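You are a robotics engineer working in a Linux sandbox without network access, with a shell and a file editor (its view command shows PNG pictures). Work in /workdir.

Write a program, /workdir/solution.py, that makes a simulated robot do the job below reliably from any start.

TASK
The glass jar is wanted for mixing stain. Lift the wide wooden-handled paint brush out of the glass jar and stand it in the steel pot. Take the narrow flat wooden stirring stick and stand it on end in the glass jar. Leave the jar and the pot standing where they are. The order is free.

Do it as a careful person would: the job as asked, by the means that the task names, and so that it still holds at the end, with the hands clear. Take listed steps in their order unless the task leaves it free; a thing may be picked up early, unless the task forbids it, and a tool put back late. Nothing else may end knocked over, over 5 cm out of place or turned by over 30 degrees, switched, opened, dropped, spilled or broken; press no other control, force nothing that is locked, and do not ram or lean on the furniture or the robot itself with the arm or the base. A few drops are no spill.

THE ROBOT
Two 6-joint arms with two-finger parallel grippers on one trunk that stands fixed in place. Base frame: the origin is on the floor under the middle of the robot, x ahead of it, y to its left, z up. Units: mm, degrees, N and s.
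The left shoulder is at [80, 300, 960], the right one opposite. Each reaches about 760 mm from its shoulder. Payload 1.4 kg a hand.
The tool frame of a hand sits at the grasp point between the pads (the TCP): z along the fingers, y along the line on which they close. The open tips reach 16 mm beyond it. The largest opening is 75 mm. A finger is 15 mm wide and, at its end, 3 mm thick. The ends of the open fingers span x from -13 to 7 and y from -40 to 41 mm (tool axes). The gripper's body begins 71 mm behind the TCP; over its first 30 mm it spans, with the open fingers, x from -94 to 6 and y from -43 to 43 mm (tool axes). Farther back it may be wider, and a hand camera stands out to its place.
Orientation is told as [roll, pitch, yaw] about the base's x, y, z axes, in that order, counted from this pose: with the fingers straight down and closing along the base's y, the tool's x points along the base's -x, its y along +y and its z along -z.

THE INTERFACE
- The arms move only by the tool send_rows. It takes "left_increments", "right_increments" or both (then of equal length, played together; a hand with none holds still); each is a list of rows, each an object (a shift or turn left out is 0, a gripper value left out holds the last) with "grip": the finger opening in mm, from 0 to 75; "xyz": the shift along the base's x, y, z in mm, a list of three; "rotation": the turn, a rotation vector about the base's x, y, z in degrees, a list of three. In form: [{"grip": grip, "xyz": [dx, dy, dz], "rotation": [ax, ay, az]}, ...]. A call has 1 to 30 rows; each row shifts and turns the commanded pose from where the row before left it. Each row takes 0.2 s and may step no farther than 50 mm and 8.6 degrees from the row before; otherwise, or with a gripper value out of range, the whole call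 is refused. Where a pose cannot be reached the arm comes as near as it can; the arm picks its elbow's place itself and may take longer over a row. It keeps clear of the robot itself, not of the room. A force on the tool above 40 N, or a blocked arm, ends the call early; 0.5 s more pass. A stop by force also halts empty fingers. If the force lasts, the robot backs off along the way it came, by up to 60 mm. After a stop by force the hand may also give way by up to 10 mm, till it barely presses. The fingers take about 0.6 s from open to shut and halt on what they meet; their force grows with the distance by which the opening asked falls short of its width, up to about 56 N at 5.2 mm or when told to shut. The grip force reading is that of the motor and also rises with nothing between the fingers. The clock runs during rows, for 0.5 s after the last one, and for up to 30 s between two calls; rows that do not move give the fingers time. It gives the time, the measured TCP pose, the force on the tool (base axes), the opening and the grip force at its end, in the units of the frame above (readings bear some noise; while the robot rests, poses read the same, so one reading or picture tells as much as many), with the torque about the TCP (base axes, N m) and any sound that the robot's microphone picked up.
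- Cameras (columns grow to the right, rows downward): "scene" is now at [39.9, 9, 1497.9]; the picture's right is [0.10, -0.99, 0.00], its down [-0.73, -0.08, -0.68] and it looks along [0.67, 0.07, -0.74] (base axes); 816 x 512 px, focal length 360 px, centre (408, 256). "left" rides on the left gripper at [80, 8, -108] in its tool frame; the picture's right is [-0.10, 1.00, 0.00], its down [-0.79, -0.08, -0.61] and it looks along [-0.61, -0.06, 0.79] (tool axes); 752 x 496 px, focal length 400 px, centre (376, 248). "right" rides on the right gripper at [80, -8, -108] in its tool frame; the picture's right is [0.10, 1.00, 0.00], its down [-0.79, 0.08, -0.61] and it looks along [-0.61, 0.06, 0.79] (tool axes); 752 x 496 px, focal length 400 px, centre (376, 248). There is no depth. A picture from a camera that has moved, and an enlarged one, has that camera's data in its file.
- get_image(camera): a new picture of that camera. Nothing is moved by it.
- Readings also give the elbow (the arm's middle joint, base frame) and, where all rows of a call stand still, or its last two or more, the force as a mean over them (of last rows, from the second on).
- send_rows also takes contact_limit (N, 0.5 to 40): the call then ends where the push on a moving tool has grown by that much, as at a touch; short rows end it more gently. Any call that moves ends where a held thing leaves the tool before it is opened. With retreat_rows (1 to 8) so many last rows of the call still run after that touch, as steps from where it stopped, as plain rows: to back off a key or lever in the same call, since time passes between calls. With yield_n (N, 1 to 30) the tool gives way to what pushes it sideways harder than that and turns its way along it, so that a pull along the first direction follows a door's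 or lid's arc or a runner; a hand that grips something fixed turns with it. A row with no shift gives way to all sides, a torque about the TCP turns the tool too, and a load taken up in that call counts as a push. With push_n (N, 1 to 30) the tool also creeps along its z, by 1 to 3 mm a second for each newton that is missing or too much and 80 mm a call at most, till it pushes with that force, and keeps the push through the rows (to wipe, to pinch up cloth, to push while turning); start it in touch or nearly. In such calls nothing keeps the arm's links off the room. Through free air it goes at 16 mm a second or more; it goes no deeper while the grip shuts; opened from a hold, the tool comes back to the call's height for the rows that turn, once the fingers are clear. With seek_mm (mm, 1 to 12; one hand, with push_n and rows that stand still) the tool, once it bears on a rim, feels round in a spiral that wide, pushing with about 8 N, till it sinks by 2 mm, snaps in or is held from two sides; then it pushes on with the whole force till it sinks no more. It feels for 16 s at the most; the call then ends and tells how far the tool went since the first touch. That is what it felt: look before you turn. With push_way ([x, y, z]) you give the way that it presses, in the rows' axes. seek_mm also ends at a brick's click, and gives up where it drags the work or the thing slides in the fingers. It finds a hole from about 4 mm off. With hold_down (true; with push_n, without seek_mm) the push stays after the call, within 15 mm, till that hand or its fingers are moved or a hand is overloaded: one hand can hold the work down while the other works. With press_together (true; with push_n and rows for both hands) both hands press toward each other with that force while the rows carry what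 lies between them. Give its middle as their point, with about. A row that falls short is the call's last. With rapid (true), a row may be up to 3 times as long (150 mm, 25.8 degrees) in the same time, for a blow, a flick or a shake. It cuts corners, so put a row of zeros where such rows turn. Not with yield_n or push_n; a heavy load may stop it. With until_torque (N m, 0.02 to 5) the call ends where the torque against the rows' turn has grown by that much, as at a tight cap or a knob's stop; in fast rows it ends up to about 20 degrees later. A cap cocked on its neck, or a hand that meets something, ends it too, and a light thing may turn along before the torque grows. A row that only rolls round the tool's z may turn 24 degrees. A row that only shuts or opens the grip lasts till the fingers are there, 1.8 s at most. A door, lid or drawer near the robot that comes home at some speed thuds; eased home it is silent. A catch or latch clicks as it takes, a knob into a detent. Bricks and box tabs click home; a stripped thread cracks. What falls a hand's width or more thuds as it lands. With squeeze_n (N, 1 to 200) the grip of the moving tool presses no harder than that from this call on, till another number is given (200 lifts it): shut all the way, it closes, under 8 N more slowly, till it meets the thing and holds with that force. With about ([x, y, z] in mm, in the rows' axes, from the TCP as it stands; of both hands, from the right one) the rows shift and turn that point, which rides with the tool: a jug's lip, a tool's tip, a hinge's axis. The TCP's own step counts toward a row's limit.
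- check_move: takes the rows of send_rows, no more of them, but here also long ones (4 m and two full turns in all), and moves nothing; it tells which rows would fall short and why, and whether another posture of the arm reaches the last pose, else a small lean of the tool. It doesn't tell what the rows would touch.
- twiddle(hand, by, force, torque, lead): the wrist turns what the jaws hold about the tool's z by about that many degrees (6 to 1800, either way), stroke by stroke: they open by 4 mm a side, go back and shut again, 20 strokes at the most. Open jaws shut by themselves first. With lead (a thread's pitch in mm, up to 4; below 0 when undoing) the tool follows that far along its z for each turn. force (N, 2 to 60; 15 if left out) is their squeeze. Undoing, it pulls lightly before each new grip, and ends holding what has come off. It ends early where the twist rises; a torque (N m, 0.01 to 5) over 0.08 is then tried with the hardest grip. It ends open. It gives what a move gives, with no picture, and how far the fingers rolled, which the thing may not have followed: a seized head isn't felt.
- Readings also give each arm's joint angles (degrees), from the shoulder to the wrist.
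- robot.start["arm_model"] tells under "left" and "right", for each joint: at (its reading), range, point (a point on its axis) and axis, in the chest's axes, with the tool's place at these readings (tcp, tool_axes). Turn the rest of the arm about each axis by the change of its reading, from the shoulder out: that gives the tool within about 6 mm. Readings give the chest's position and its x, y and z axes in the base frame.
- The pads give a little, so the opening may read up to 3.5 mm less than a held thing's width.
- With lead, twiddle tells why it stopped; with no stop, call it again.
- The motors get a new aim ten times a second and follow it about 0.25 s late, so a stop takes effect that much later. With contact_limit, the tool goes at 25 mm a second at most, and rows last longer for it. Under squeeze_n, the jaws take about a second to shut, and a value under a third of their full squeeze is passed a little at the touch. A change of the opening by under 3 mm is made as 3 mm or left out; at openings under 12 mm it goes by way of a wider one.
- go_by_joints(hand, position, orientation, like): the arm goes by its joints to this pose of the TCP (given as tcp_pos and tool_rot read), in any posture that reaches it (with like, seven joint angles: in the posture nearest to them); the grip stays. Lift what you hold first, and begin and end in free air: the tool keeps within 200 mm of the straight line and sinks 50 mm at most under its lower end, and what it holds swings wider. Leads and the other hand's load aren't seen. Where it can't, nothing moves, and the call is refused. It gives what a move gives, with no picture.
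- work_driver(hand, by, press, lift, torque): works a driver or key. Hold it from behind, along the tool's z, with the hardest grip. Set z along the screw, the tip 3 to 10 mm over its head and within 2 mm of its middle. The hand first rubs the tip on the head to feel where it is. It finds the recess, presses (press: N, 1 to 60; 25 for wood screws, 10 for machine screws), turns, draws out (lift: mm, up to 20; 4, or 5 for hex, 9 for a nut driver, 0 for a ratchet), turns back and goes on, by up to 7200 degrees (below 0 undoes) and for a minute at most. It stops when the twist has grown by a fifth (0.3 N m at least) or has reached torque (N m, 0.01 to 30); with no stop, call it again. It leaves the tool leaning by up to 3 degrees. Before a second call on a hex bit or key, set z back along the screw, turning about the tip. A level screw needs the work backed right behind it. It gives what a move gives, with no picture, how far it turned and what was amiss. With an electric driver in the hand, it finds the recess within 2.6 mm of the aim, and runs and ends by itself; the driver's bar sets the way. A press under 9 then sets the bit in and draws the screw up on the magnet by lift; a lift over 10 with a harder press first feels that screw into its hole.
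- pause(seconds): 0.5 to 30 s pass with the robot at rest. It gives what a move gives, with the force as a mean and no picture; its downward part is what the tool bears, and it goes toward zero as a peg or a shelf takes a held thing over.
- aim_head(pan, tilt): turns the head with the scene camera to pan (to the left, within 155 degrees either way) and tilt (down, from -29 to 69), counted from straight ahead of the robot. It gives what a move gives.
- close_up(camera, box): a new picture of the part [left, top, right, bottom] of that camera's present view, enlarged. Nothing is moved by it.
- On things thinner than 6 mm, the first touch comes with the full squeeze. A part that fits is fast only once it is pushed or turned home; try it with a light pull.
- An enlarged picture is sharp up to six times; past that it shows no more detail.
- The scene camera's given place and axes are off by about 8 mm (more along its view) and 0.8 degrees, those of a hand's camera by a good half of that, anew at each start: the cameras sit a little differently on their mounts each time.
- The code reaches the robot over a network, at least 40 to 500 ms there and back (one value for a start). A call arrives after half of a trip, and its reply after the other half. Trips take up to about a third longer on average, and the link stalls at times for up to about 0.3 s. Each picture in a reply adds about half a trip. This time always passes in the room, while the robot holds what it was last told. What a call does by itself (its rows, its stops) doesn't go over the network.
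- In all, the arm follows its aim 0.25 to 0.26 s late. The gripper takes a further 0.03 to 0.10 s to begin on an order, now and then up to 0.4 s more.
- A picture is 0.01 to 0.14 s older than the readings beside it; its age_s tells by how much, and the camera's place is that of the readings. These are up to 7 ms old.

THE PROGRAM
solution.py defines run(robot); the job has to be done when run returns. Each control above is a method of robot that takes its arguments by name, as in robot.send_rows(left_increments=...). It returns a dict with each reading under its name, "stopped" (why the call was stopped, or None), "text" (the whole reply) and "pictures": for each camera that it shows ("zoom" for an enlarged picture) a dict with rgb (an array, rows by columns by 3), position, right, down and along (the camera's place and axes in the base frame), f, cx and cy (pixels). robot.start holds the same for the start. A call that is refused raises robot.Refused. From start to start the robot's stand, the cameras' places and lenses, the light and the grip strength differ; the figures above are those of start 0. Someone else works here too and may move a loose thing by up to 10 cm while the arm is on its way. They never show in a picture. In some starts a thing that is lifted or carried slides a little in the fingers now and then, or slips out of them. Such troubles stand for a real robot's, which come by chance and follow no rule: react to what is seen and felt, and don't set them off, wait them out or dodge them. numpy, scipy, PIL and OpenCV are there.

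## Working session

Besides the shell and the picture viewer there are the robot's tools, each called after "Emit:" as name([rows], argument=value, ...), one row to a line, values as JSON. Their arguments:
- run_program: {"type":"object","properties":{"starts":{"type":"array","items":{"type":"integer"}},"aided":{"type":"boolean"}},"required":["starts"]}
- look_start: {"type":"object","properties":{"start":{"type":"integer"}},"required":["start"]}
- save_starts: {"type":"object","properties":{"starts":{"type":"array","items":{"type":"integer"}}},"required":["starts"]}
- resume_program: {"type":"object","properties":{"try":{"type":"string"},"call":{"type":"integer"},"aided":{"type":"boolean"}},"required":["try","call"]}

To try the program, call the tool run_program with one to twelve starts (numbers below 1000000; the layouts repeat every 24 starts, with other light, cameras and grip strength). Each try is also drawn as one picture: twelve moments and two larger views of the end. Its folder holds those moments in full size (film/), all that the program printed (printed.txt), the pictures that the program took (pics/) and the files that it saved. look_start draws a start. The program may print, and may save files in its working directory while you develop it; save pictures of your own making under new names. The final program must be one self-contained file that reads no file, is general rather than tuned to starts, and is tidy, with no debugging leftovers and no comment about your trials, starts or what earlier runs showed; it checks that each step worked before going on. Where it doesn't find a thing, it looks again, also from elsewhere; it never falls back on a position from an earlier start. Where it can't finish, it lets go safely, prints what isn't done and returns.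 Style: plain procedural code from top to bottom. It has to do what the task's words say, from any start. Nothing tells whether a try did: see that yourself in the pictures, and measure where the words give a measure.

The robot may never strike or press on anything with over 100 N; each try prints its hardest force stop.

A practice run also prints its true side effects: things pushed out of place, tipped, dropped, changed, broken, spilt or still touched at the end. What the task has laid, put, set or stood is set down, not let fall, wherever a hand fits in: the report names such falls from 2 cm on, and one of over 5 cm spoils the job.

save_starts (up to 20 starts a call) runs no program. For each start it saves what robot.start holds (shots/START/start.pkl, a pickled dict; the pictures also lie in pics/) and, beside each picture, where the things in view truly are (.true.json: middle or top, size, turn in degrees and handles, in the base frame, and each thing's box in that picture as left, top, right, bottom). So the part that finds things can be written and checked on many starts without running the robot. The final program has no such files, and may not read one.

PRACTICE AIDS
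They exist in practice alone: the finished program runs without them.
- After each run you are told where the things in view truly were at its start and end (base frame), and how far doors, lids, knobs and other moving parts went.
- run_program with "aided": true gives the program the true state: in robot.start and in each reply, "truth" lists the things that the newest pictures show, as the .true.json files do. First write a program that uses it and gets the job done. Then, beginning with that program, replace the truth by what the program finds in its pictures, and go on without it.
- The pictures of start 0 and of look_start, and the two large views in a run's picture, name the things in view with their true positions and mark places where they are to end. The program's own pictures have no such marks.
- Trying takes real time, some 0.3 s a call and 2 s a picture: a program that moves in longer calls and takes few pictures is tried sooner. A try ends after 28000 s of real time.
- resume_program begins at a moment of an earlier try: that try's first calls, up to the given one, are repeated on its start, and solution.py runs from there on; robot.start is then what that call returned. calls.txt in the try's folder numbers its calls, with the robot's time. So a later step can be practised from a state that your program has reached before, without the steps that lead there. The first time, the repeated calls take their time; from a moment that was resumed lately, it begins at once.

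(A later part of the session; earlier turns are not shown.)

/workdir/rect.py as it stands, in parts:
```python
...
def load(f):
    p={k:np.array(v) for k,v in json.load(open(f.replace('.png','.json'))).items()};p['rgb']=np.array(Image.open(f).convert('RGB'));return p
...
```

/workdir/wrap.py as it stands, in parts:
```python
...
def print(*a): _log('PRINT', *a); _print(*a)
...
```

View /workdir/m.png

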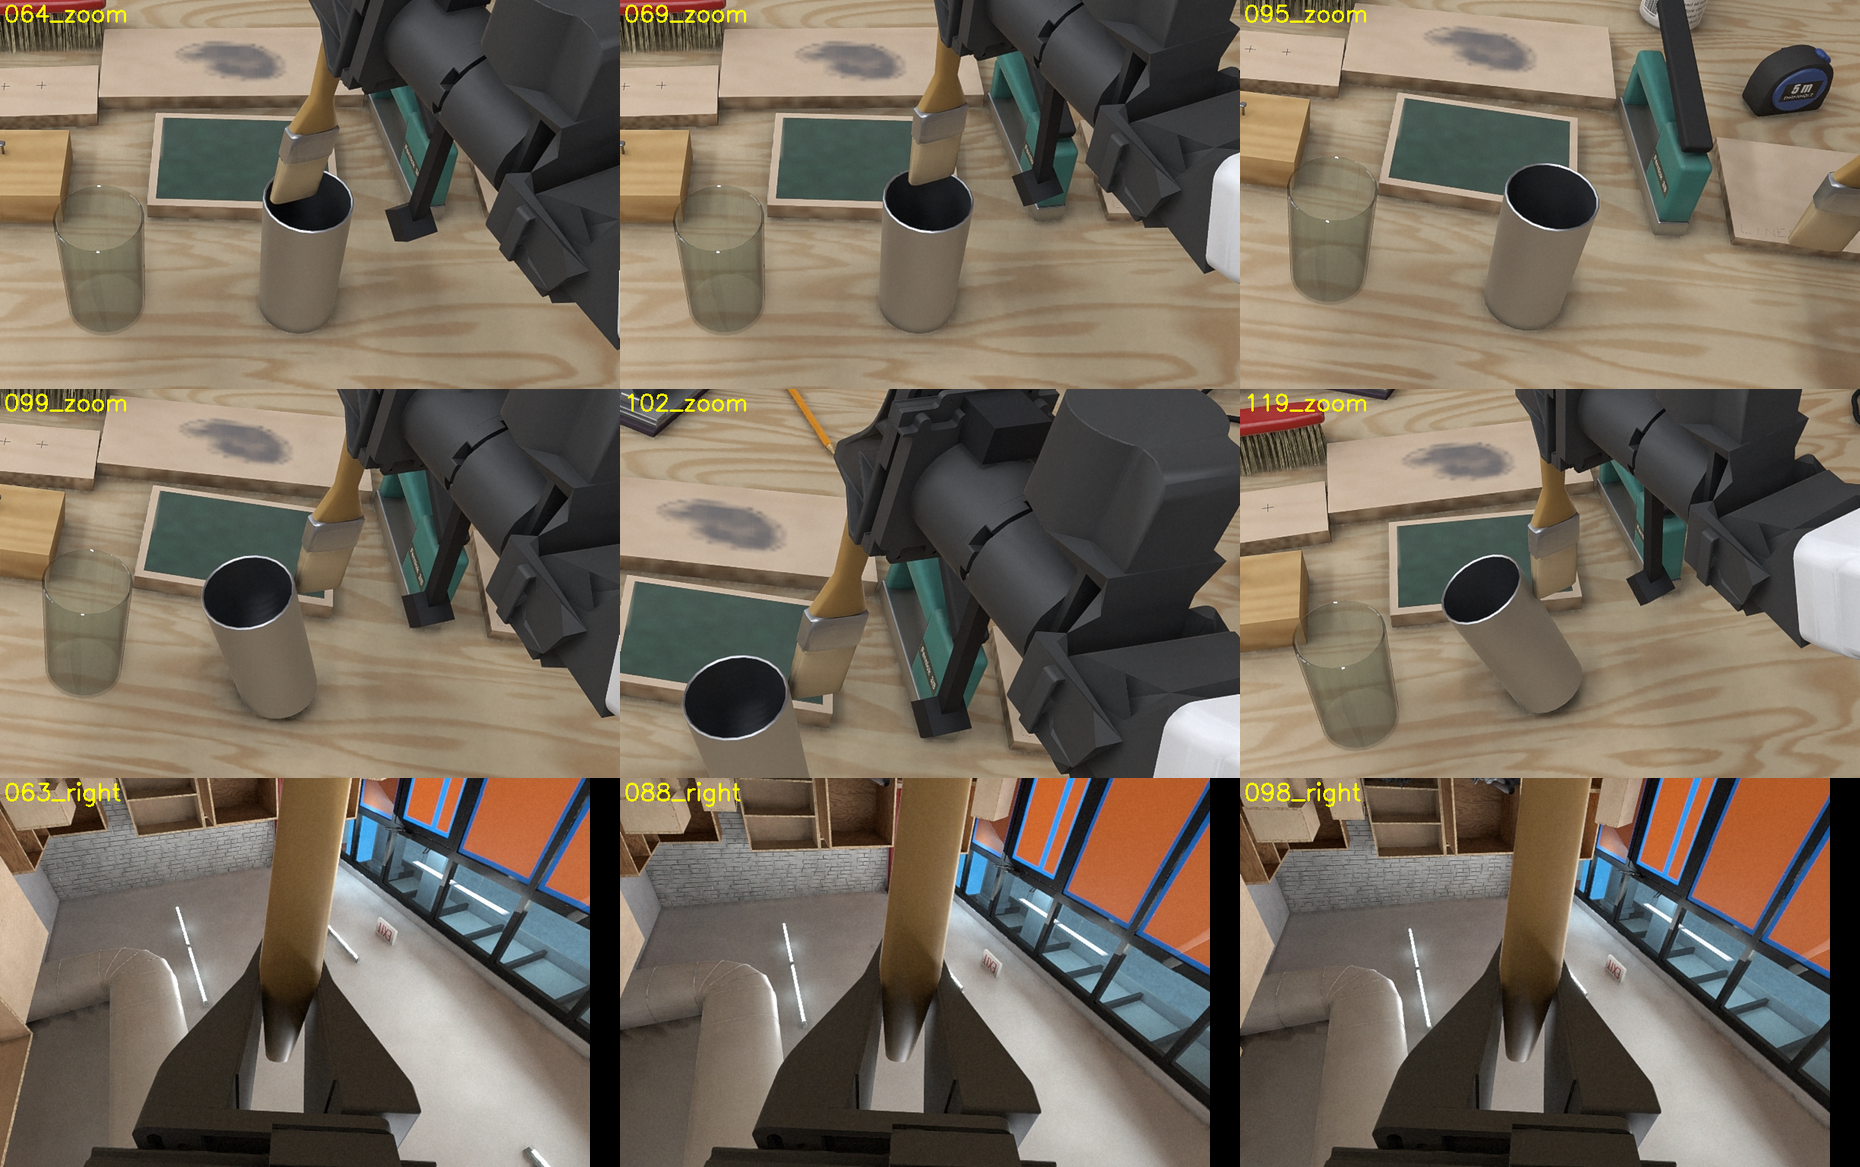

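```bash
cd /workdir && cp ctl.py ctl_v5.py && cp vis.py vis_v5.py && sh build.sh dev && cat ed.py brief.py t13.py hook_miss.py
```

```text
def edit(f,*pairs):
    c=open(f).read()
    for a,b in pairs:
        assert c.count(a)==1,(a,c.count(a));c=c.replace(a,b)
    open(f,'w').write(c)
import sys,glob,re
for d in sorted(glob.glob('runs/%s_start*'%sys.argv[1])):
    L=open(d+'/log.txt').read().split('\n')
    holds=[re.match(r'\s+HOLD (\w)\w+ grip (\d+).* w ([\d.]+)',l) for l in L]
    h=' '.join(f"{m[1]}{m[2]}/{float(m[3]):.0f}" for m in holds if m)
    opens=[]
    for l in L:
        if l.startswith('OPEN'):
            opens.append(re.findall(r't(\d+) f(\d+)',l))
    last=[l for l in L if l.startswith('#')][-1]
    print(d[5:],h,'| open',[o[i%2] for i,o in enumerate(opens)],'| end',re.findall(r't(\d+) f(\d+)',last),'checks',sum(l.startswith('CHECK') for l in L))
    for l in L:
        if 'STOP' in l or 'REACH' in l or 'Error' in l or (l.startswith('PRINT') and 'Done:' not in l): print('    ',l[:260])
import glob,re,sys
for d in sorted(glob.glob('runs/%s_start*'%sys.argv[1])):
    L=open(d+'/log.txt').read().split('\n');o=[];n=0;worst=0;first=None
    for l in L:
        if 'centre_over>fit_near' in l: n+=1
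        if l.startswith(('HOVER','LOWERED')):
            k=l.split()[1];t=re.search(k+r' \[.*? t(\d+)',l.split('|')[1])[1]
            o.append(f"{k[0]}{n}x t{t}" if l[0]=='H' else f"-> t{t} h{l.split()[2]};");n=0
        if l.startswith('AWAY'): o.append(l[:7]+' '+re.search(r't\d+',l)[0])
        if l.startswith('#'):
            v=[eval(x) for x in re.findall(r'\[\d+, -?\d+\]',l)];first=first or v
            if len(v)==2 and len(first)==2: worst=max(worst,*(((a[0]-b[0])**2+(a[1]-b[1])**2)**.5 for a,b in zip(v,first)))
            last=l
        if 'REACH' in l or 'STOP' in l: o.append('\n     '+l[:60]+' '+l[-70:]+'\n')
    print(d[9:],*o,'end',re.findall(r' t(\d+) ',last),'worst shift',round(worst))

# misplaces the brush over the pot a few times, unknown to the program
_R = np.random.default_rng(); _MISS = [1]
_centre_over2 = centre_over
def centre_over(robot, state, hold, vessel):
    _centre_over2(robot, state, hold, vessel)
    if hold['rod'] is BRUSH and _MISS[0] > 0:
        _MISS[0] -= 1
        a = _R.uniform(0, 6.28); d = _R.uniform(9, 20) * np.array([np.cos(a), np.sin(a), 0])
        hold['offset'] = hold['offset'] - d @ tool_pose(state, hold['hand'])[1]
        f = held_in_room(state, hold)[0]
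        carry(robot, state, hold, np.r_[state[vessel['name']][:2], f[2]], step=12, passes=2, within=2.5)
        _log('MISS', _r(d), _truth())
```

Emit:
run_program(starts=[5013], aided=true)

```text
start 5013: the program ran to its end; ended at 159 s after 114 calls; force stops 0; side effects: none; picture: runs/037_start5013/film.png
truly, at the start (base frame, mm): stain brush middle [550.0, 80.0, 959.0], turned -90.0 degrees; stick pot middle [550.0, -80.0, 915.0], turned -90.0 degrees; stir stick middle [525.0, -80.0, 975.0], turned -90.0 degrees; brush jar middle [550.0, 80.0, 905.0], turned -90.0 degrees; toe kick block middle [685.0, 240.0, 869.0], turned -90.0 degrees; drawer liner panel middle [710.0, -340.0, 856.0], turned -90.0 degrees; staple gun middle [730.0, -200.0, 894.0], turned -82.0 degrees; staple gun lever middle [729.0, -200.0, 967.0], turned to -0.0 degrees (shut 0.0, open 19.0); wall cleat middle [675.0, 530.0, 869.0], turned -88.0 degrees; felted display panel middle [710.0, -40.0, 859.0], turned -92.0 degrees; shelf pin rail middle [810.0, 230.0, 859.0], turned -87.0 degrees
truly, at the end (base frame, mm): stain brush middle [555.0, -82.0, 959.0], turned -66.0 degrees; stick pot middle [550.0, -80.0, 915.0], turned -90.0 degrees; stir stick middle [521.0, 98.0, 978.0], turned -119.0 degrees; brush jar middle [548.0, 83.0, 905.0], turned -84.0 degrees; staple gun lever middle [729.0, -200.0, 967.0], turned to -0.0 degrees (shut 0.0, open 19.0); staple gun middle [730.0, -200.0, 894.0], turned -82.0 degrees; drawer liner panel middle [710.0, -340.0, 856.0], turned -90.0 degrees; toe kick block middle [685.0, 240.0, 869.0], turned -90.0 degrees; nail middle [695.0, 190.0, 898.0], slid to 0.0 (shut 0.0, open 14.0); wall cleat middle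 [675.0, 530.0, 869.0], turned -88.0 degrees; felted display panel middle [710.0, -40.0, 859.0], turned -92.0 degrees
truly, parts that move: staple gun lever turns from 0 (shut) to 19 (open) degrees: -0 at the start, -0 to -0 on the way, -0 at the end; nail slides from 0 (shut) to 14 (open) mm: 0 at the start, 0 to 0 on the way, 0 at the end; spray adhesive button slides from 0 (shut) to 3 (open) mm: -0 at the start, -0 to -0 on the way, -0 at the end
Done: the brush stands in the pot and the stick in the jar.
```

```bash
cd /workdir && grep -n "" runs/037_start5013/log.txt | sed -n '/wait_aside/,$p' | cut -c1-250 | sed -e 's/advance>//; s/stand>put>//' | sed -n 22,80p
```

```text
52:   fit20 pic21 fetch>lift_clear>look_at_hold>look_at_hold>fit_held>fit_near>fit_thing [0.3, 0.2, 0.7, -5.7, -0.2, 0.1] 0.81 (0.6s)
53:   HOLD brush grip 153 at [0, 0, -10] axis [0, 1] roll -5 w 21.4 footz 1009 |  brush [513, 53, 1096] y-50 t13 f990 stick [507, 268, 1131] y-98 t5 f1006 [548, 83] [550, -80]
54:#50 77.2 carry_round>carry r [528, -82, 1189] F[1, 1, -2] w21.4 | brush [534, -84, 1101] y-65 t7 f994 stick [507, 268, 1131] y-98 t5 f1006 [548, 83] [550, -80] 
55:   fit21 pic22 centre_over>centre_over>look_at_hold>look_at_hold>fit_held>fit_near>fit_thing [-0.1, -0.2, -0.6, -3.5, 0.9, 0.2] 0.90 (0.6s)
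56:   HOLD brush grip 153 at [0, 0, -11] axis [0, 2] roll -9 w 21.4 footz 1005 |  brush [534, -84, 1101] y-65 t7 f994 stick [507, 268, 1131] y-98 t5 f1006 [548, 83] [550, -80]
57:   fit22 pic23 centre_over>centre_over>look_at_vessel>fit_vessel [0.1, 0.0, -0.0] 0.74 (0.1s)
58:   fit23 pic23 centre_over>centre_over>fit_near>fit_thing [-23.0, 8.4, -4.5, 4.1, 3.4, -6.6] 0.82 (0.8s)
59:#53 80.8 centre_over>centre_over>carry r [541, -80, 1200] F[-4, -3, -3] w21.4 | brush [554, -87, 1111] y-65 t1 f1005 stick [507, 268, 1132] y-98 t5 f1006 [548, 83] [550, -80] 
60:#54 82.2 centre_over>centre_over>carry r [546, -75, 1193] F[-6, -5, -4] w21.4 | brush [558, -82, 1104] y-66 t1 f999 stick [507, 268, 1132] y-98 t5 f1006 [548, 83] [550, -80] 
61:   fit24 pic24 centre_over>centre_over>look_at_hold>look_at_hold>fit_held>fit_near>fit_thing [-0.6, -0.1, 0.9, 0.0, -0.7, -0.1] 0.90 (0.6s)
62:   HOLD brush grip 152 at [0, 0, -10] axis [0, 1] roll -9 w 21.4 footz 1005 |  brush [559, -82, 1104] y-66 t1 f999 stick [507, 268, 1132] y-98 t5 f1006 [548, 83] [550, -80]
63:   fit25 pic25 centre_over>centre_over>look_at_vessel>fit_vessel [-0.0, -0.1, -0.0] 0.76 (0.1s)
64:   fit26 pic25 centre_over>centre_over>fit_near>fit_thing [-2.1, -0.9, -0.4, 0.2, 1.2, -4.3] 0.79 (0.8s)
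65:HOVER brush est foot-base [0, 2, 155] est mid-base [0, 1, 260] |  brush [559, -82, 1104] y-66 t1 f999 stick [507, 268, 1132] y-98 t5 f1006 [548, 83] [550, -80]
66:#57 85.4 lower>lower>carry r [546, -74, 1183] F[1, 0, 1] w21.4 | brush [560, -82, 1095] y-66 t0 f989 stick [507, 268, 1132] y-98 t5 f1007 [548, 83] [550, -80] 
67:#58 86.8 lower>lower>carry r [546, -75, 1169] F[0, -1, 3] w21.4 | brush [559, -82, 1080] y-66 t0 f975 stick [507, 268, 1132] y-98 t5 f1007 [548, 83] [550, -80] 
68:#59 88.2 lower>lower>carry r [545, -75, 1154] F[0, 0, 2] w21.4 | brush [557, -82, 1065] y-65 t0 f960 stick [507, 268, 1132] y-98 t5 f1007 [548, 83] [550, -80] 
69:#60 89.7 lower>lower>carry r [547, -74, 1141] F[1, 0, 2] w21.4 | brush [558, -81, 1052] y-65 t0 f947 stick [507, 268, 1132] y-98 t5 f1007 [548, 83] [550, -80] 
70:#61 90.9 lower>lower>carry r [546, -75, 1126] F[0, 0, 1] w21.4 | brush [558, -82, 1038] y-65 t0 f933 stick [507, 268, 1132] y-98 t5 f1007 [548, 83] [550, -80] 
71:#62 92.1 lower>lower>carry r [546, -74, 1113] F[-1, -1, 2] w21.4 | brush [558, -81, 1024] y-65 t0 f919 stick [507, 268, 1132] y-98 t5 f1007 [548, 83] [550, -80] 
72:#63 93.3 lower>lower>carry r [546, -75, 1099] F[-1, -1, 2] w21.4 | brush [558, -82, 1011] y-65 t0 f906 stick [507, 268, 1132] y-98 t5 f1007 [548, 83] [550, -80] 
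73:#64 94.5 lower>lower>carry r [546, -75, 1084] F[0, 0, 1] w21.4 | brush [558, -82, 997] y-65 t0 f891 stick [507, 268, 1132] y-98 t5 f1007 [548, 83] [550, -80] 
74:#65 95.7 lower>lower>carry r [546, -76, 1070] F[-1, 0, 2] w21.4 | brush [558, -81, 983] y-65 t1 f877 stick [507, 268, 1132] y-98 t5 f1007 [548, 83] [550, -80] 
75:#66 97.1 lower>lower>carry r [546, -74, 1056] F[0, 0, 2] w21.4 | brush [557, -82, 969] y-65 t1 f863 stick [507, 268, 1132] y-98 t5 f1007 [548, 83] [550, -80] 
76:#67 98.1 lower>lower r [546, -74, 1052] F[1, 0, 3] w21.4 | brush [558, -82, 965] y-65 t1 f859 stick [507, 268, 1132] y-98 t5 f1007 [548, 83] [550, -80] 
77:#68 99.1 lower>lower r [546, -74, 1048] F[0, -1, 2] w21.4 | brush [557, -82, 960] y-65 t1 f855 stick [507, 268, 1132] y-98 t5 f1007 [548, 83] [550, -80] 
78:#69 100.1 lower>lower r [546, -75, 1046] F[1, 1, 2] w21.4 | brush [558, -81, 959] y-65 t1 f854 stick [507, 268, 1132] y-98 t5 f1007 [548, 83] [550, -80] 
79:#70 101.1 lower>lower r [546, -74, 1046] F[0, 0, 2] w21.4 | brush [559, -81, 959] y-65 t1 f854 stick [507, 268, 1132] y-98 t5 f1007 [548, 83] [550, -80] 
80:#71 102.1 lower>lower r [546, -74, 1046] F[0, 0, 3] w21.4 | brush [560, -81, 959] y-65 t2 f854 stick [507, 268, 1132] y-98 t5 f1007 [548, 83] [550, -80] 
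81:#72 103.1 lower>lower r [546, -75, 1048] F[1, 0, -3] w21.4 | brush [556, -82, 959] y-65 t1 f854 stick [507, 268, 1132] y-98 t5 f1007 [548, 83] [550, -80] 
82:LOWERED brush 4 |  brush [556, -82, 959] y-65 t1 f854 stick [507, 268, 1132] y-98 t5 f1007 [548, 83] [550, -80]
83:OPEN right |  brush [556, -82, 959] y-65 t1 f854 stick [507, 268, 1132] y-98 t5 f1007 [548, 83] [550, -80]
84:#73 104.2 let_go>let_go>set_grip r [546, -75, 1048] F[1, 0, -4] w21.4 | brush [557, -82, 959] y-65 t1 f854 stick [507, 268, 1132] y-98 t5 f1007 [548, 83] [550, -80] 
85:#74 105.7 let_go>let_go>set_grip r [546, -75, 1048] F[1, 0, -3] w21.6 | brush [557, -82, 959] y-65 t1 f854 stick [507, 268, 1132] y-98 t5 f1007 [548, 83] [550, -80] 
86:#75 106.7 let_go>let_go>set_grip r [546, -75, 1048] F[1, 0, -2] w24.6 | brush [555, -82, 959] y-66 t0 f854 stick [507, 268, 1132] y-98 t5 f1007 [548, 83] [550, -80] 
87:#76 108.1 let_go>let_go>set_grip r [546, -75, 1048] F[0, 1, -2] w75.0 | brush [555, -82, 959] y-66 t0 f854 stick [507, 269, 1132] y-98 t5 f1007 [548, 83] [550, -80] 
88:#77 109.9 stand>rest r [484, -101, 1077] F[5, 2, -1] w75.0 | brush [555, -82, 959] y-66 t0 f854 stick [507, 269, 1132] y-98 t5 f1007 [548, 83] [550, -80] 
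89:#78 111.7 stand>rest r [391, -101, 1084] F[3, 2, 1] w75.0 | brush [555, -82, 959] y-66 t0 f854 stick [507, 269, 1132] y-98 t5 f1007 [548, 83] [550, -80] 
90:#79 114.1 stand>rest r [399, -299, 1079] F[0, -2, 0] w75.0 | brush [555, -82, 959] y-66 t0 f854 stick [507, 269, 1132] y-98 t5 f1007 [548, 83] [550, -80] 
91:   fit27 pic26 locate>look_at_vessel>fit_vessel [-0.1, 0.0, -0.0] 0.76 (0.1s)
92:   fit28 pic26 locate>fit_standing>fit_thing [0.2, -1.3, 1.8, -0.7, 11.2] 0.95 (1.0s)
93:#81 118.6 carry_round>carry l [572, 64, 1202] F[-7, 5, -5] w21.7 | brush [555, -82, 959] y-66 t0 f854 stick [557, 72, 1134] y-118 t2 f1009 [548, 83] [550, -80] 
94:   fit29 pic27 centre_over>centre_over>look_at_hold>look_at_hold>fit_held>fit_near>fit_thing [-0.0, 0.2, -1.1, -0.5, -0.4, -0.2] 0.95 (0.3s)
95:   fit30 pic27 centre_over>centre_over>look_at_hold>look_at_hold>fit_held>fit_near>fit_thing [-0.0, 0.2, -1.1, -0.5, -0.4, -0.2] 0.95 (0.2s)
96:   fit31 pic27 centre_over>centre_over>look_at_hold>look_at_hold>fit_held>fit_near>fit_thing [-0.0, -0.3, -7.9, 15.4, 1.0, -0.3] 0.95 (0.2s)
97:   fit32 pic27 centre_over>centre_over>look_at_hold>look_at_hold>fit_held>fit_near>fit_thing [0.0, -5.4, -3.4, -12.0, 0.1, 0.0] 0.51 (0.2s)
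98:   fit33 pic27 centre_over>centre_over>look_at_hold>look_at_hold>fit_held>fit_near>fit_thing [-0.0, 0.7, -6.1, -11.4, 1.1, 0.1] 0.95 (0.2s)
99:   HOLD stick grip 195 at [0, 0, -9] axis [-1, 0] roll -1 w 21.7 footz 1012 |  brush [555, -82, 959] y-66 t0 f854 stick [557, 72, 1134] y-118 t2 f1009 [548, 83] [550, -80]
100:   fit34 pic28 centre_over>centre_over>look_at_vessel>fit_vessel [-1.3, 2.8, -0.0] 0.79 (0.1s)
101:   fit35 pic28 centre_over>centre_over>fit_near>fit_thing [7.3, -7.1, -0.3, -0.0, 1.3, -8.0] 0.95 (0.5s)
102:#84 121.9 centre_over>centre_over>carry l [572, 69, 1196] F[5, -3, 3] w21.7 | brush [555, -82, 959] y-66 t0 f854 stick [555, 75, 1128] y-119 t1 f1002 [548, 83] [550, -80] 
103:#85 123.1 centre_over>centre_over>carry l [567, 74, 1204] F[4, -1, 2] w21.7 | brush [555, -82, 959] y-66 t0 f854 stick [551, 79, 1136] y-118 t2 f1011 [548, 83] [550, -80] 
104:   fit36 pic29 centre_over>centre_over>look_at_hold>look_at_hold>fit_held>fit_near>fit_thing [-0.0, 0.2, -0.8, -0.4, -0.2, -0.1] 0.96 (0.3s)
105:   HOLD stick grip 196 at [0, 0, -10] axis [-1, 0] roll -2 w 21.7 footz 1013 |  brush [555, -82, 959] y-66 t0 f854 stick [551, 79, 1136] y-118 t2 f1011 [548, 83] [550, -80]
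106:   fit37 pic30 centre_over>centre_over>look_at_vessel>fit_vessel [-0.0, -0.0, -0.0] 0.78 (0.1s)
107:   fit38 pic30 centre_over>centre_over>fit_near>fit_thing [2.9, -1.9, -0.0, -0.0, 1.5, -8.6] 0.93 (0.5s)
108:HOVER stick est foot-base [1, -2, 163] est mid-base [0, -2, 288] |  brush [555, -82, 959] y-66 t0 f854 stick [551, 79, 1136] y-118 t2 f1011 [548, 83] [550, -80]
109:#88 125.7 lower>lower>carry l [566, 77, 1187] F[5, -2, 3] w21.7 | brush [555, -82, 959] y-66 t0 f854 stick [549, 83, 1119] y-118 t1 f994 [548, 83] [550, -80] 
110:#89 127.1 lower>lower>carry l [567, 76, 1174] F[7, -4, 4] w21.7 | brush [555, -82, 959] y-66 t0 f854 stick [550, 82, 1105] y-118 t1 f980 [548, 83] [550, -80] 
```

```bash
cd /workdir && ls runs/036_start5013/pics | head -8; cat runs/036_start5013/pics/069_zoom.json; cat runs/036_start5013/calls.txt | sed -n 55,68p
```

```text
000_left.json
000_left.png
000_right.json
000_right.png
000_scene.json
000_scene.png
002_left.json
002_left.png
{"position": [44.5, -0.2, 1504.8], "right": [-0.0015, -1.0, 0.0], "down": [-0.6817, 0.0011, -0.7316], "along": [0.7316, -0.0011, -0.6817], "f": 1250.8, "cx": 238.1, "cy": 171.9, "age_s": 0.108}55 82.6 s get_image
56 83.4 s close_up
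57 85.8 s send_rows
58 87.2 s send_rows
59 88.4 s send_rows
60 89.6 s send_rows
61 90.8 s send_rows
62 92.2 s send_rows
63 93.6 s send_rows
64 95.0 s send_rows
65 96.1 s send_rows
66 98.5 s send_rows
67 99.6 s pause
68 99.7 s get_image
```

```bash
cd /workdir && cat > t14.py <<'E'
import glob,re,sys,numpy as np
rows=[]
for d in sorted(glob.glob('runs/0*_start*')):
    run=int(d[5:8]); st=int(d.split('start')[1])
    if run<14: continue
    try: L=open(d+'/log.txt').read().split('\n')
    except: continue
    hold=None;first=None;n=0
    for l in L:
        if l.strip().startswith('HOLD brush') and re.search(r'brush \[',l): hold=l
        if l.strip().startswith('HOLD stick'): hold=None
        if hold and 'centre_over>fit_near' in l:
            x=eval(re.search(r'\[.*\]',l)[0])
            if first is None and len(x)==6:
                est=int(re.search(r'footz (\d+)',hold)[1]); m=re.search(r'brush (\[.*?\]) y(-?\d+) t(\d+) f(\d+)',hold)
                first=(est-int(m[4]),x,int(m[3]),eval(m[1]))
        if l.startswith('HOVER brush') and first and re.search(r'\|  brush \[',l):
            e=eval(re.search(r'foot-base (\[.*?\])',l)[1]); m=re.search(r'\|  brush (\[.*?\]) y(-?\d+) t(\d+) f(\d+)',l)
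            pot=eval(re.findall(r'\[\d+, -?\d+\]',l)[-1]); c=eval(m[1])
            em=eval(re.search(r'mid-base (\[.*?\])',l)[1]) if 'mid-base' in l else [0,0,0]
            rows.append((run,st,first[0],*first[1],first[2],e[2]+850-int(m[4]),c[0]-pot[0],c[1]-pot[1],int(m[3]),em[0],em[1]))
            break
R=np.array(rows,float);np.save('hov.npy',R)
print(len(R))
for r in sorted(rows,key=lambda r:(r[1]%24,r[1])):
    if r[0]>=27: print(r[1]%24,*r)
E
python3 t14.py
```

```text
108
0 29 0 -1 -4.9 -4.4 0.7 0.5 1.8 -9.2 3 0 -2 1 2 0 -3
0 33 0 14 -21.6 12.0 -5.6 -0.7 0.8 5.4 2 9 3 5 5 -8 4
0 31 48 -1 4.9 7.1 -3.4 1.1 1.7 -2.8 1 -5 -9 1 1 -1 -1
1 30 1 1 2.8 6.9 0.8 4.8 0.6 25.3 4 1 0 -4 1 0 -2
2 33 2 -10 34.1 -11.5 3.6 -1.5 -1.6 4.8 5 -7 -14 -6 2 -1 -1
2 28 50 -1 11.2 -3.3 -0.5 -1.0 -0.2 -10.4 2 -1 -6 2 1 -3 1
3 30 3 -3 21.1 11.4 -1.7 2.3 -0.6 23.2 2 -7 -4 -2 1 2 -3
3 34 3 12 -15.9 11.4 -5.7 -1.7 -0.6 -7.4 2 5 6 0 1 -3 1
3 28 51 5 8.5 -2.4 -1.8 1.9 -1.9 -9.0 1 -2 1 2 1 1 0
4 29 4 -2 11.9 0.0 -2.1 -0.5 0.7 -7.3 1 -5 -5 -1 1 1 -1
4 33 4 12 -12.7 6.2 -1.3 2.1 -0.0 6.1 3 11 3 2 6 -11 5
4 34 4 6 1.1 3.0 -3.3 0.6 1.0 -3.0 6 2 -4 7 6 -7 8
4 34 52 5 -8.4 5.6 -1.3 1.1 0.5 32.6 2 4 -2 0 4 -7 1
5 30 5 -4 21.1 8.6 -1.8 0.8 -3.3 20.0 6 -8 -6 1 1 3 -2
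6 29 6 -2 10.8 4.0 -2.2 -0.3 0.5 -3.8 1 -4 -4 -1 0 0 -2
6 33 6 6 -12.8 4.9 -4.5 0.8 3.1 -1.2 3 0 1 -2 1 1 -3
6 30 54 -6 10.0 5.3 -1.6 -0.5 3.3 4.8 0 -7 -9 -3 2 0 -2
7 31 7 -2 9.1 8.5 2.0 1.5 0.7 5.8 2 0 -3 -4 2 1 -2
8 29 8 0 -0.2 -3.5 -2.1 -0.0 3.5 -13.0 3 -3 -4 1 1 -2 0
8 28 104 -2 3.2 -0.4 -3.4 0.3 3.2 -10.2 3 -6 0 2 3 6 -1
10 29 10 1 8.4 8.0 -3.1 1.3 0.7 -2.9 2 -2 -1 -2 0 0 -1
10 34 10 -5 2.9 -5.1 -0.8 2.3 1.1 0.3 2 -5 -9 -2 1 -2 -2
11 31 11 -3 20.4 -0.9 1.7 -0.3 -1.9 16.8 4 -2 -8 0 2 -1 -2
12 29 12 0 4.1 3.2 0.9 1.2 2.6 -7.7 3 2 -3 -4 2 -2 -1
12 34 12 -10 19.3 -8.6 3.4 0.6 0.5 2.5 12 -8 -28 5 8 -12 5
14 31 14 3 8.8 12.2 -2.9 2.6 -0.6 -3.7 3 -1 0 -2 0 0 -1
17 28 17 -5 8.5 5.2 -0.0 -2.6 -0.7 0.8 4 -4 -7 0 0 -3 1
17 34 41 -12 14.5 -4.3 -0.3 -1.5 2.5 -3.0 2 -14 -13 -1 1 1 -2
20 30 20 -5 19.4 12.9 0.1 3.8 -1.7 12.0 5 -6 -9 3 2 -2 -1
21 28 45 11 -23.4 0.1 -1.9 5.2 4.6 -7.3 8 10 6 -1 0 -3 2
21 30 45 8 -17.7 9.5 -1.3 7.8 1.5 25.4 8 7 4 -1 1 -1 1
21 27 2013 11 -14.6 -5.8 -3.0 4.4 4.6 -1.9 8 8 14 -8 7 0 1
21 28 2013 5 -7.9 -5.0 -2.0 3.6 4.5 -8.1 10 5 11 1 1 0 2
21 30 2013 6 -10.2 -1.5 -2.1 6.0 2.8 24.3 7 5 5 2 1 -4 2
21 31 2013 6 -8.2 -0.5 -2.8 6.0 3.2 23.4 8 2 3 0 1 -4 1
21 37 5013 11 -23.0 8.4 -4.5 4.1 3.4 -6.6 7 6 9 -2 1 0 1
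21 28 40005 10 -24.0 3.0 -4.3 4.1 4.2 -3.1 8 6 7 0 1 -2 2
22 28 46 1 -7.8 -1.0 -1.5 1.0 2.1 -5.4 3 -2 -1 2 1 0 2
```

```bash
cd /workdir && python3 - <<'E'
import numpy as np
R=np.load('hov.npy')
R=R[~((R[:,0]==34)&(R[:,1]==12))]
run,st,ez,dx,dy,dz,rx,ry,rz,t,hz,hx,hy,ht,mx,my=R.T
print(sorted(set(run)))
k=np.where(st%4==0,605,np.where(st%4==1,505,555))/495
p=dx+k*dz
true=-ez
def reg(names,cols,y,m):
    A=np.c_[tuple(cols)][m];c=np.linalg.lstsq(A,y[m],rcond=None)[0];r=y[m]-A@c
    print(dict(zip(names,np.round(c,3))),'rms',r.std().round(2),'max',np.abs(r).max().round(1),'n',m.sum())
one=np.ones(len(p))
for m in (run>0,run<27,run>=27):
    print('raw',true[m].mean().round(1),true[m].std().round(2),'fit resid',(true-dz)[m].mean().round(1),(true-dz)[m].std().round(2))
    reg(['1','p'],[one,p],true,m)
    reg(['1','p','dz'],[one,p,dz],true,m)
    reg(['1','p','dy','rx','ry'],[one,p,dy,rx,ry],true,m)
    reg(['1','p','dz','dy','rx','ry'],[one,p,dz,dy,rx,ry],true,m)
m=(run>=28)&(ht<=2)
reg(['1','hz'],[one,hz],hx-mx,m); reg(['1','hz'],[one,hz],hx,m)
import matplotlib
E
python3 - <<'E'
import numpy as np
R=np.load('/workdir/hov.npy')
run,st,ez,dx,dy,dz,rx,ry,rz,t,hz,hx,hy,ht,mx,my=R.T
for s in range(24):
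    m=(st%24==s)&(run<33)
    print(s,' '.join(f"({int(a)},{b:.0f})" for a,b in zip(ez[m],dx[m])))
E
```

```text
[np.float64(14.0), np.float64(15.0), np.float64(16.0), np.float64(17.0), np.float64(19.0), np.float64(20.0), np.float64(21.0), np.float64(22.0), np.float64(23.0), np.float64(24.0), np.float64(27.0), np.float64(28.0), np.float64(29.0), np.float64(30.0), np.float64(31.0), np.float64(33.0), np.float64(34.0), np.float64(37.0)]
raw -1.3 5.19 fit resid 0.3 4.56
{'1': np.float64(-1.346), 'p': np.float64(0.321)} rms 2.84 max 8.8 n 107
{'1': np.float64(-0.841), 'p': np.float64(0.3), 'dz': np.float64(0.319)} rms 2.8 max 8.7 n 107
{'1': np.float64(-2.033), 'p': np.float64(0.403), 'dy': np.float64(0.084), 'rx': np.float64(-0.587), 'ry': np.float64(1.256)} rms 2.17 max 6.6 n 107
{'1': np.float64(-1.573), 'p': np.float64(0.378), 'dz': np.float64(0.31), 'dy': np.float64(0.123), 'rx': np.float64(-0.612), 'ry': np.float64(1.228)} rms 2.13 max 6.7 n 107
raw -0.9 4.37 fit resid 0.6 4.08
{'1': np.float64(-1.236), 'p': np.float64(0.286)} rms 2.67 max 7.3 n 70
{'1': np.float64(-0.778), 'p': np.float64(0.273), 'dz': np.float64(0.297)} rms 2.63 max 7.4 n 70
{'1': np.float64(-1.694), 'p': np.float64(0.347), 'dy': np.float64(0.147), 'rx': np.float64(-0.8), 'ry': np.float64(1.145)} rms 1.96 max 6.1 n 70
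{'1': np.float64(-1.25), 'p': np.float64(0.323), 'dz': np.float64(0.313), 'dy': np.float64(0.195), 'rx': np.float64(-0.785), 'ry': np.float64(1.071)} rms 1.92 max 6.1 n 70
raw -1.9 6.4 fit resid -0.2 5.32
{'1': np.float64(-1.438), 'p': np.float64(0.358)} rms 3.03 max 8.4 n 37
{'1': np.float64(-1.135), 'p': np.float64(0.341), 'dz': np.float64(0.191)} rms 3.01 max 8.4 n 37
{'1': np.float64(-2.356), 'p': np.float64(0.433), 'dy': np.float64(0.051), 'rx': np.float64(-0.418), 'ry': np.float64(1.245)} rms 2.35 max 6.3 n 37
{'1': np.float64(-1.92), 'p': np.float64(0.407), 'dz': np.float64(0.282), 'dy': np.float64(0.079), 'rx': np.float64(-0.479), 'ry': np.float64(1.268)} rms 2.32 max 6.4 n 37
{'1': np.float64(0.111), 'hz': np.float64(1.206)} rms 2.56 max 4.9 n 31
{'1': np.float64(-0.838), 'hz': np.float64(1.057)} rms 2.98 max 6.6 n 31
0 (2,-0) (0,4) (0,4) (-3,3) (-4,16) (0,5) (-1,-5) (-1,5)
1 (3,-19) (-1,7) (1,3)
2 (-1,13) (-4,24) (-2,8) (-2,5) (-1,21) (15,-20) (-4,15) (-1,11)
3 (2,3) (7,-5) (1,8) (6,11) (-1,10) (-6,5) (5,8) (-3,21)
4 (0,14) (-2,9) (3,-13) (-7,26) (2,-0) (-1,7) (-2,12)
5 (1,8) (10,-25) (-5,9) (-2,7) (-1,6) (-4,21)
6 (-2,13) (-4,8) (-1,10) (-2,11) (-6,10)
7 (-1,11) (-2,9)
8 (1,16) (-2,3) (0,-0)
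9 (1,3)
10 (0,14) (-1,1) (1,8)
11 (-2,12) (-3,20)
12 (3,-2) (0,4)
13 (1,-10) (2,-6) (-1,6)
14 (-1,2) (3,9)
15 (2,7)
16 (0,12) (0,12)
17 (-4,7) (-1,2) (-3,7) (1,13) (-5,8)
18 (5,0) (3,-1)
19 (1,-3) (0,-2)
20 (4,-6) (2,-6) (-5,19)
21 (9,-13) (12,-26) (12,-27) (11,-26) (5,-25) (11,-15) (5,-8) (10,-24) (11,-23) (6,-10) (8,-18) (6,-8)
22 (1,2) (5,-8) (-7,5) (1,-8)
23 (7,6) (1,5) (0,8)Traceback (most recent call last):
  File "<stdin>", line 21, in <module>
ModuleNotFoundError: No module named 'matplotlib'
```

```bash
cd /workdir && cat > t15.py <<'E'
import glob,re,sys,numpy as np
from scipy.spatial.transform import Rotation as Ro
for kind,H in (('brush',152),('stick',195)):
    rows=[]
    for d in sorted(glob.glob('runs/0*_start*')):
        run=int(d[5:8]); st=int(d.split('start')[1])
        if run<14 or run in (33,34): continue
        try: L=open(d+'/log.txt').read().split('\n')
        except: continue
        hold=None;n=0
        for l in L:
            if l.strip().startswith('HOLD'): hold=l if l.split()[1]==kind and re.search(kind+r' \[',l) else None
            if hold and 'centre_over>fit_near' in l:
                x=eval(re.search(r'\[.*\]',l)[0])
                est=int(re.search(r'footz (\d+)',hold)[1]); m=re.search(kind+r' (\[.*?\]) y(-?\d+) t(\d+) f(\d+)',hold)
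                rows.append((run,st,n,int(m[4])-est,*x,*eval(m[1])[:2],int(m[4]),int(re.search(r'grip (\d+)',hold)[1])));n+=1
            if l.startswith('HOVER '+kind): break
    R=np.array(rows,float)
    run,st,n,true=R[:,:4].T; s=R[:,4:7]; r=R[:,7:10]; P=R[:,10:13]; h=R[:,13]
    ray=P-[44,0,1505]; ray/=np.linalg.norm(ray,axis=1)[:,None]
    lean=np.radians(np.c_[r[:,1],-r[:,0],0*h])*h[:,None]
    for name,m in (('first',n==0),('later',n>0)):
        if name=='later':
            true=true.copy(); true[1:]=true[1:]-(R[:-1,3]-R[:-1,6])
        print(kind,name,m.sum(),'present',(true-s[:,2])[m].mean().round(1),(true-s[:,2])[m].std().round(2),np.abs(true-s[:,2])[m].max().round(1))
        for piv in (0,.5,1):
          o=''
          for w in (.5,.7,.85,1):
            g=s+piv*lean; W=np.array([1,1,1/w**2])
            t=(g*ray*W).sum(1)/(ray*ray*W).sum(1)
            e=(true-(s[:,2]-t*ray[:,2]))[m]
            o+=f"   w{w}: {e.mean():.1f} {e.std():.2f} {np.abs(e-e.mean()).max():.1f}"
          print('  pivot',piv,o)
E
python3 t15.py
```

```text
brush first 99 present -0.0 5.94 41.7
  pivot 0    w0.5: -1.7 5.53 46.6   w0.7: -1.8 5.38 46.2   w0.85: -1.8 5.54 45.9   w1: -1.8 5.84 45.7
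  pivot 0.5    w0.5: -2.0 5.28 42.8   w0.7: -2.2 4.76 40.0   w0.85: -2.4 4.60 38.2   w1: -2.5 4.59 36.6
  pivot 1    w0.5: -2.3 5.13 39.0   w0.7: -2.7 4.41 33.8   w0.85: -3.0 4.05 30.4   w1: -3.2 3.85 27.4
brush later 121 present 0.4 1.45 4.6
  pivot 0    w0.5: 0.1 1.32 4.8   w0.7: -0.1 1.45 8.0   w0.85: -0.2 1.63 10.2   w1: -0.2 1.84 12.2
  pivot 0.5    w0.5: 0.1 1.46 6.2   w0.7: -0.1 1.89 10.3   w0.85: -0.1 2.29 13.1   w1: -0.2 2.67 15.6
  pivot 1    w0.5: 0.1 2.14 10.2   w0.7: -0.0 3.22 14.6   w0.85: -0.1 4.03 17.6   w1: -0.2 4.77 20.3
stick first 98 present 2.2 6.69 53.0
  pivot 0    w0.5: 0.9 6.80 51.7   w0.7: 0.2 7.09 52.2   w0.85: -0.3 7.39 52.5   w1: -0.7 7.69 52.8
  pivot 0.5    w0.5: 0.6 6.79 51.9   w0.7: -0.4 7.02 52.6   w0.85: -1.0 7.25 53.0   w1: -1.5 7.50 53.4
  pivot 1    w0.5: 0.2 6.79 52.1   w0.7: -0.9 6.98 53.0   w0.85: -1.7 7.18 53.5   w1: -2.3 7.38 54.0
stick later 93 present 0.3 2.48 16.2
  pivot 0    w0.5: 0.2 2.36 14.7   w0.7: 0.2 2.32 13.9   w0.85: 0.2 2.30 13.4   w1: 0.2 2.30 13.0
  pivot 0.5    w0.5: -0.1 2.29 14.0   w0.7: -0.3 2.22 12.8   w0.85: -0.4 2.19 12.5   w1: -0.6 2.19 12.4
  pivot 1    w0.5: -0.4 2.25 13.3   w0.7: -0.8 2.21 12.1   w0.85: -1.1 2.23 12.0   w1: -1.3 2.27 11.9
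```

```bash
cd /workdir && sed -i 's/if run<14 or run in (33,34): continue/if run<14 or run in (21,33,34): continue/' t15.py && python3 t15.py | head -4; python3 - <<'E'
import glob,re
for d in sorted(glob.glob('/workdir/runs/02[3-9]_start*')+glob.glob('/workdir/runs/03[017]_start*')):
    try: L=open(d+'/log.txt').read().split('\n')
    except: continue
    o=[]
    for l in L:
        if l.startswith('LOWERED brush') and re.search(r'brush \[',l): o.append((l.split()[2],int(re.search(r'brush \[.*? f(\d+)',l)[1])-854))
    if len(o)>1 or (o and abs(int(o[0][0]))>9): print(d[14:],o)
E
```

```text
brush first 95 present 0.7 3.89 9.8
  pivot 0    w0.5: -1.1 2.77 6.8   w0.7: -1.2 2.64 7.6   w0.85: -1.3 3.04 8.7   w1: -1.3 3.61 10.8
  pivot 0.5    w0.5: -1.4 2.90 7.7   w0.7: -1.8 2.47 6.2   w0.85: -1.9 2.51 7.4   w1: -2.1 2.75 9.2
  pivot 1    w0.5: -1.8 3.17 8.8   w0.7: -2.3 2.74 8.0   w0.85: -2.6 2.65 7.5   w1: -2.9 2.71 7.5
029_start0 [('126', 144), ('-2', 0)]
029_start10 [('123', 136), ('-3', 0)]
029_start12 [('127', 147), ('3', 0)]
029_start4 [('120', 139), ('-1', 0)]
029_start6 [('120', 127), ('-4', 0)]
029_start8 [('123', 139), ('-4', 0)]
030_start2013 [('130', 138), ('-2', 0)]
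030_start3 [('119', 150), ('-4', 0)]
030_start5 [('116', 130), ('-4', 0)]
```

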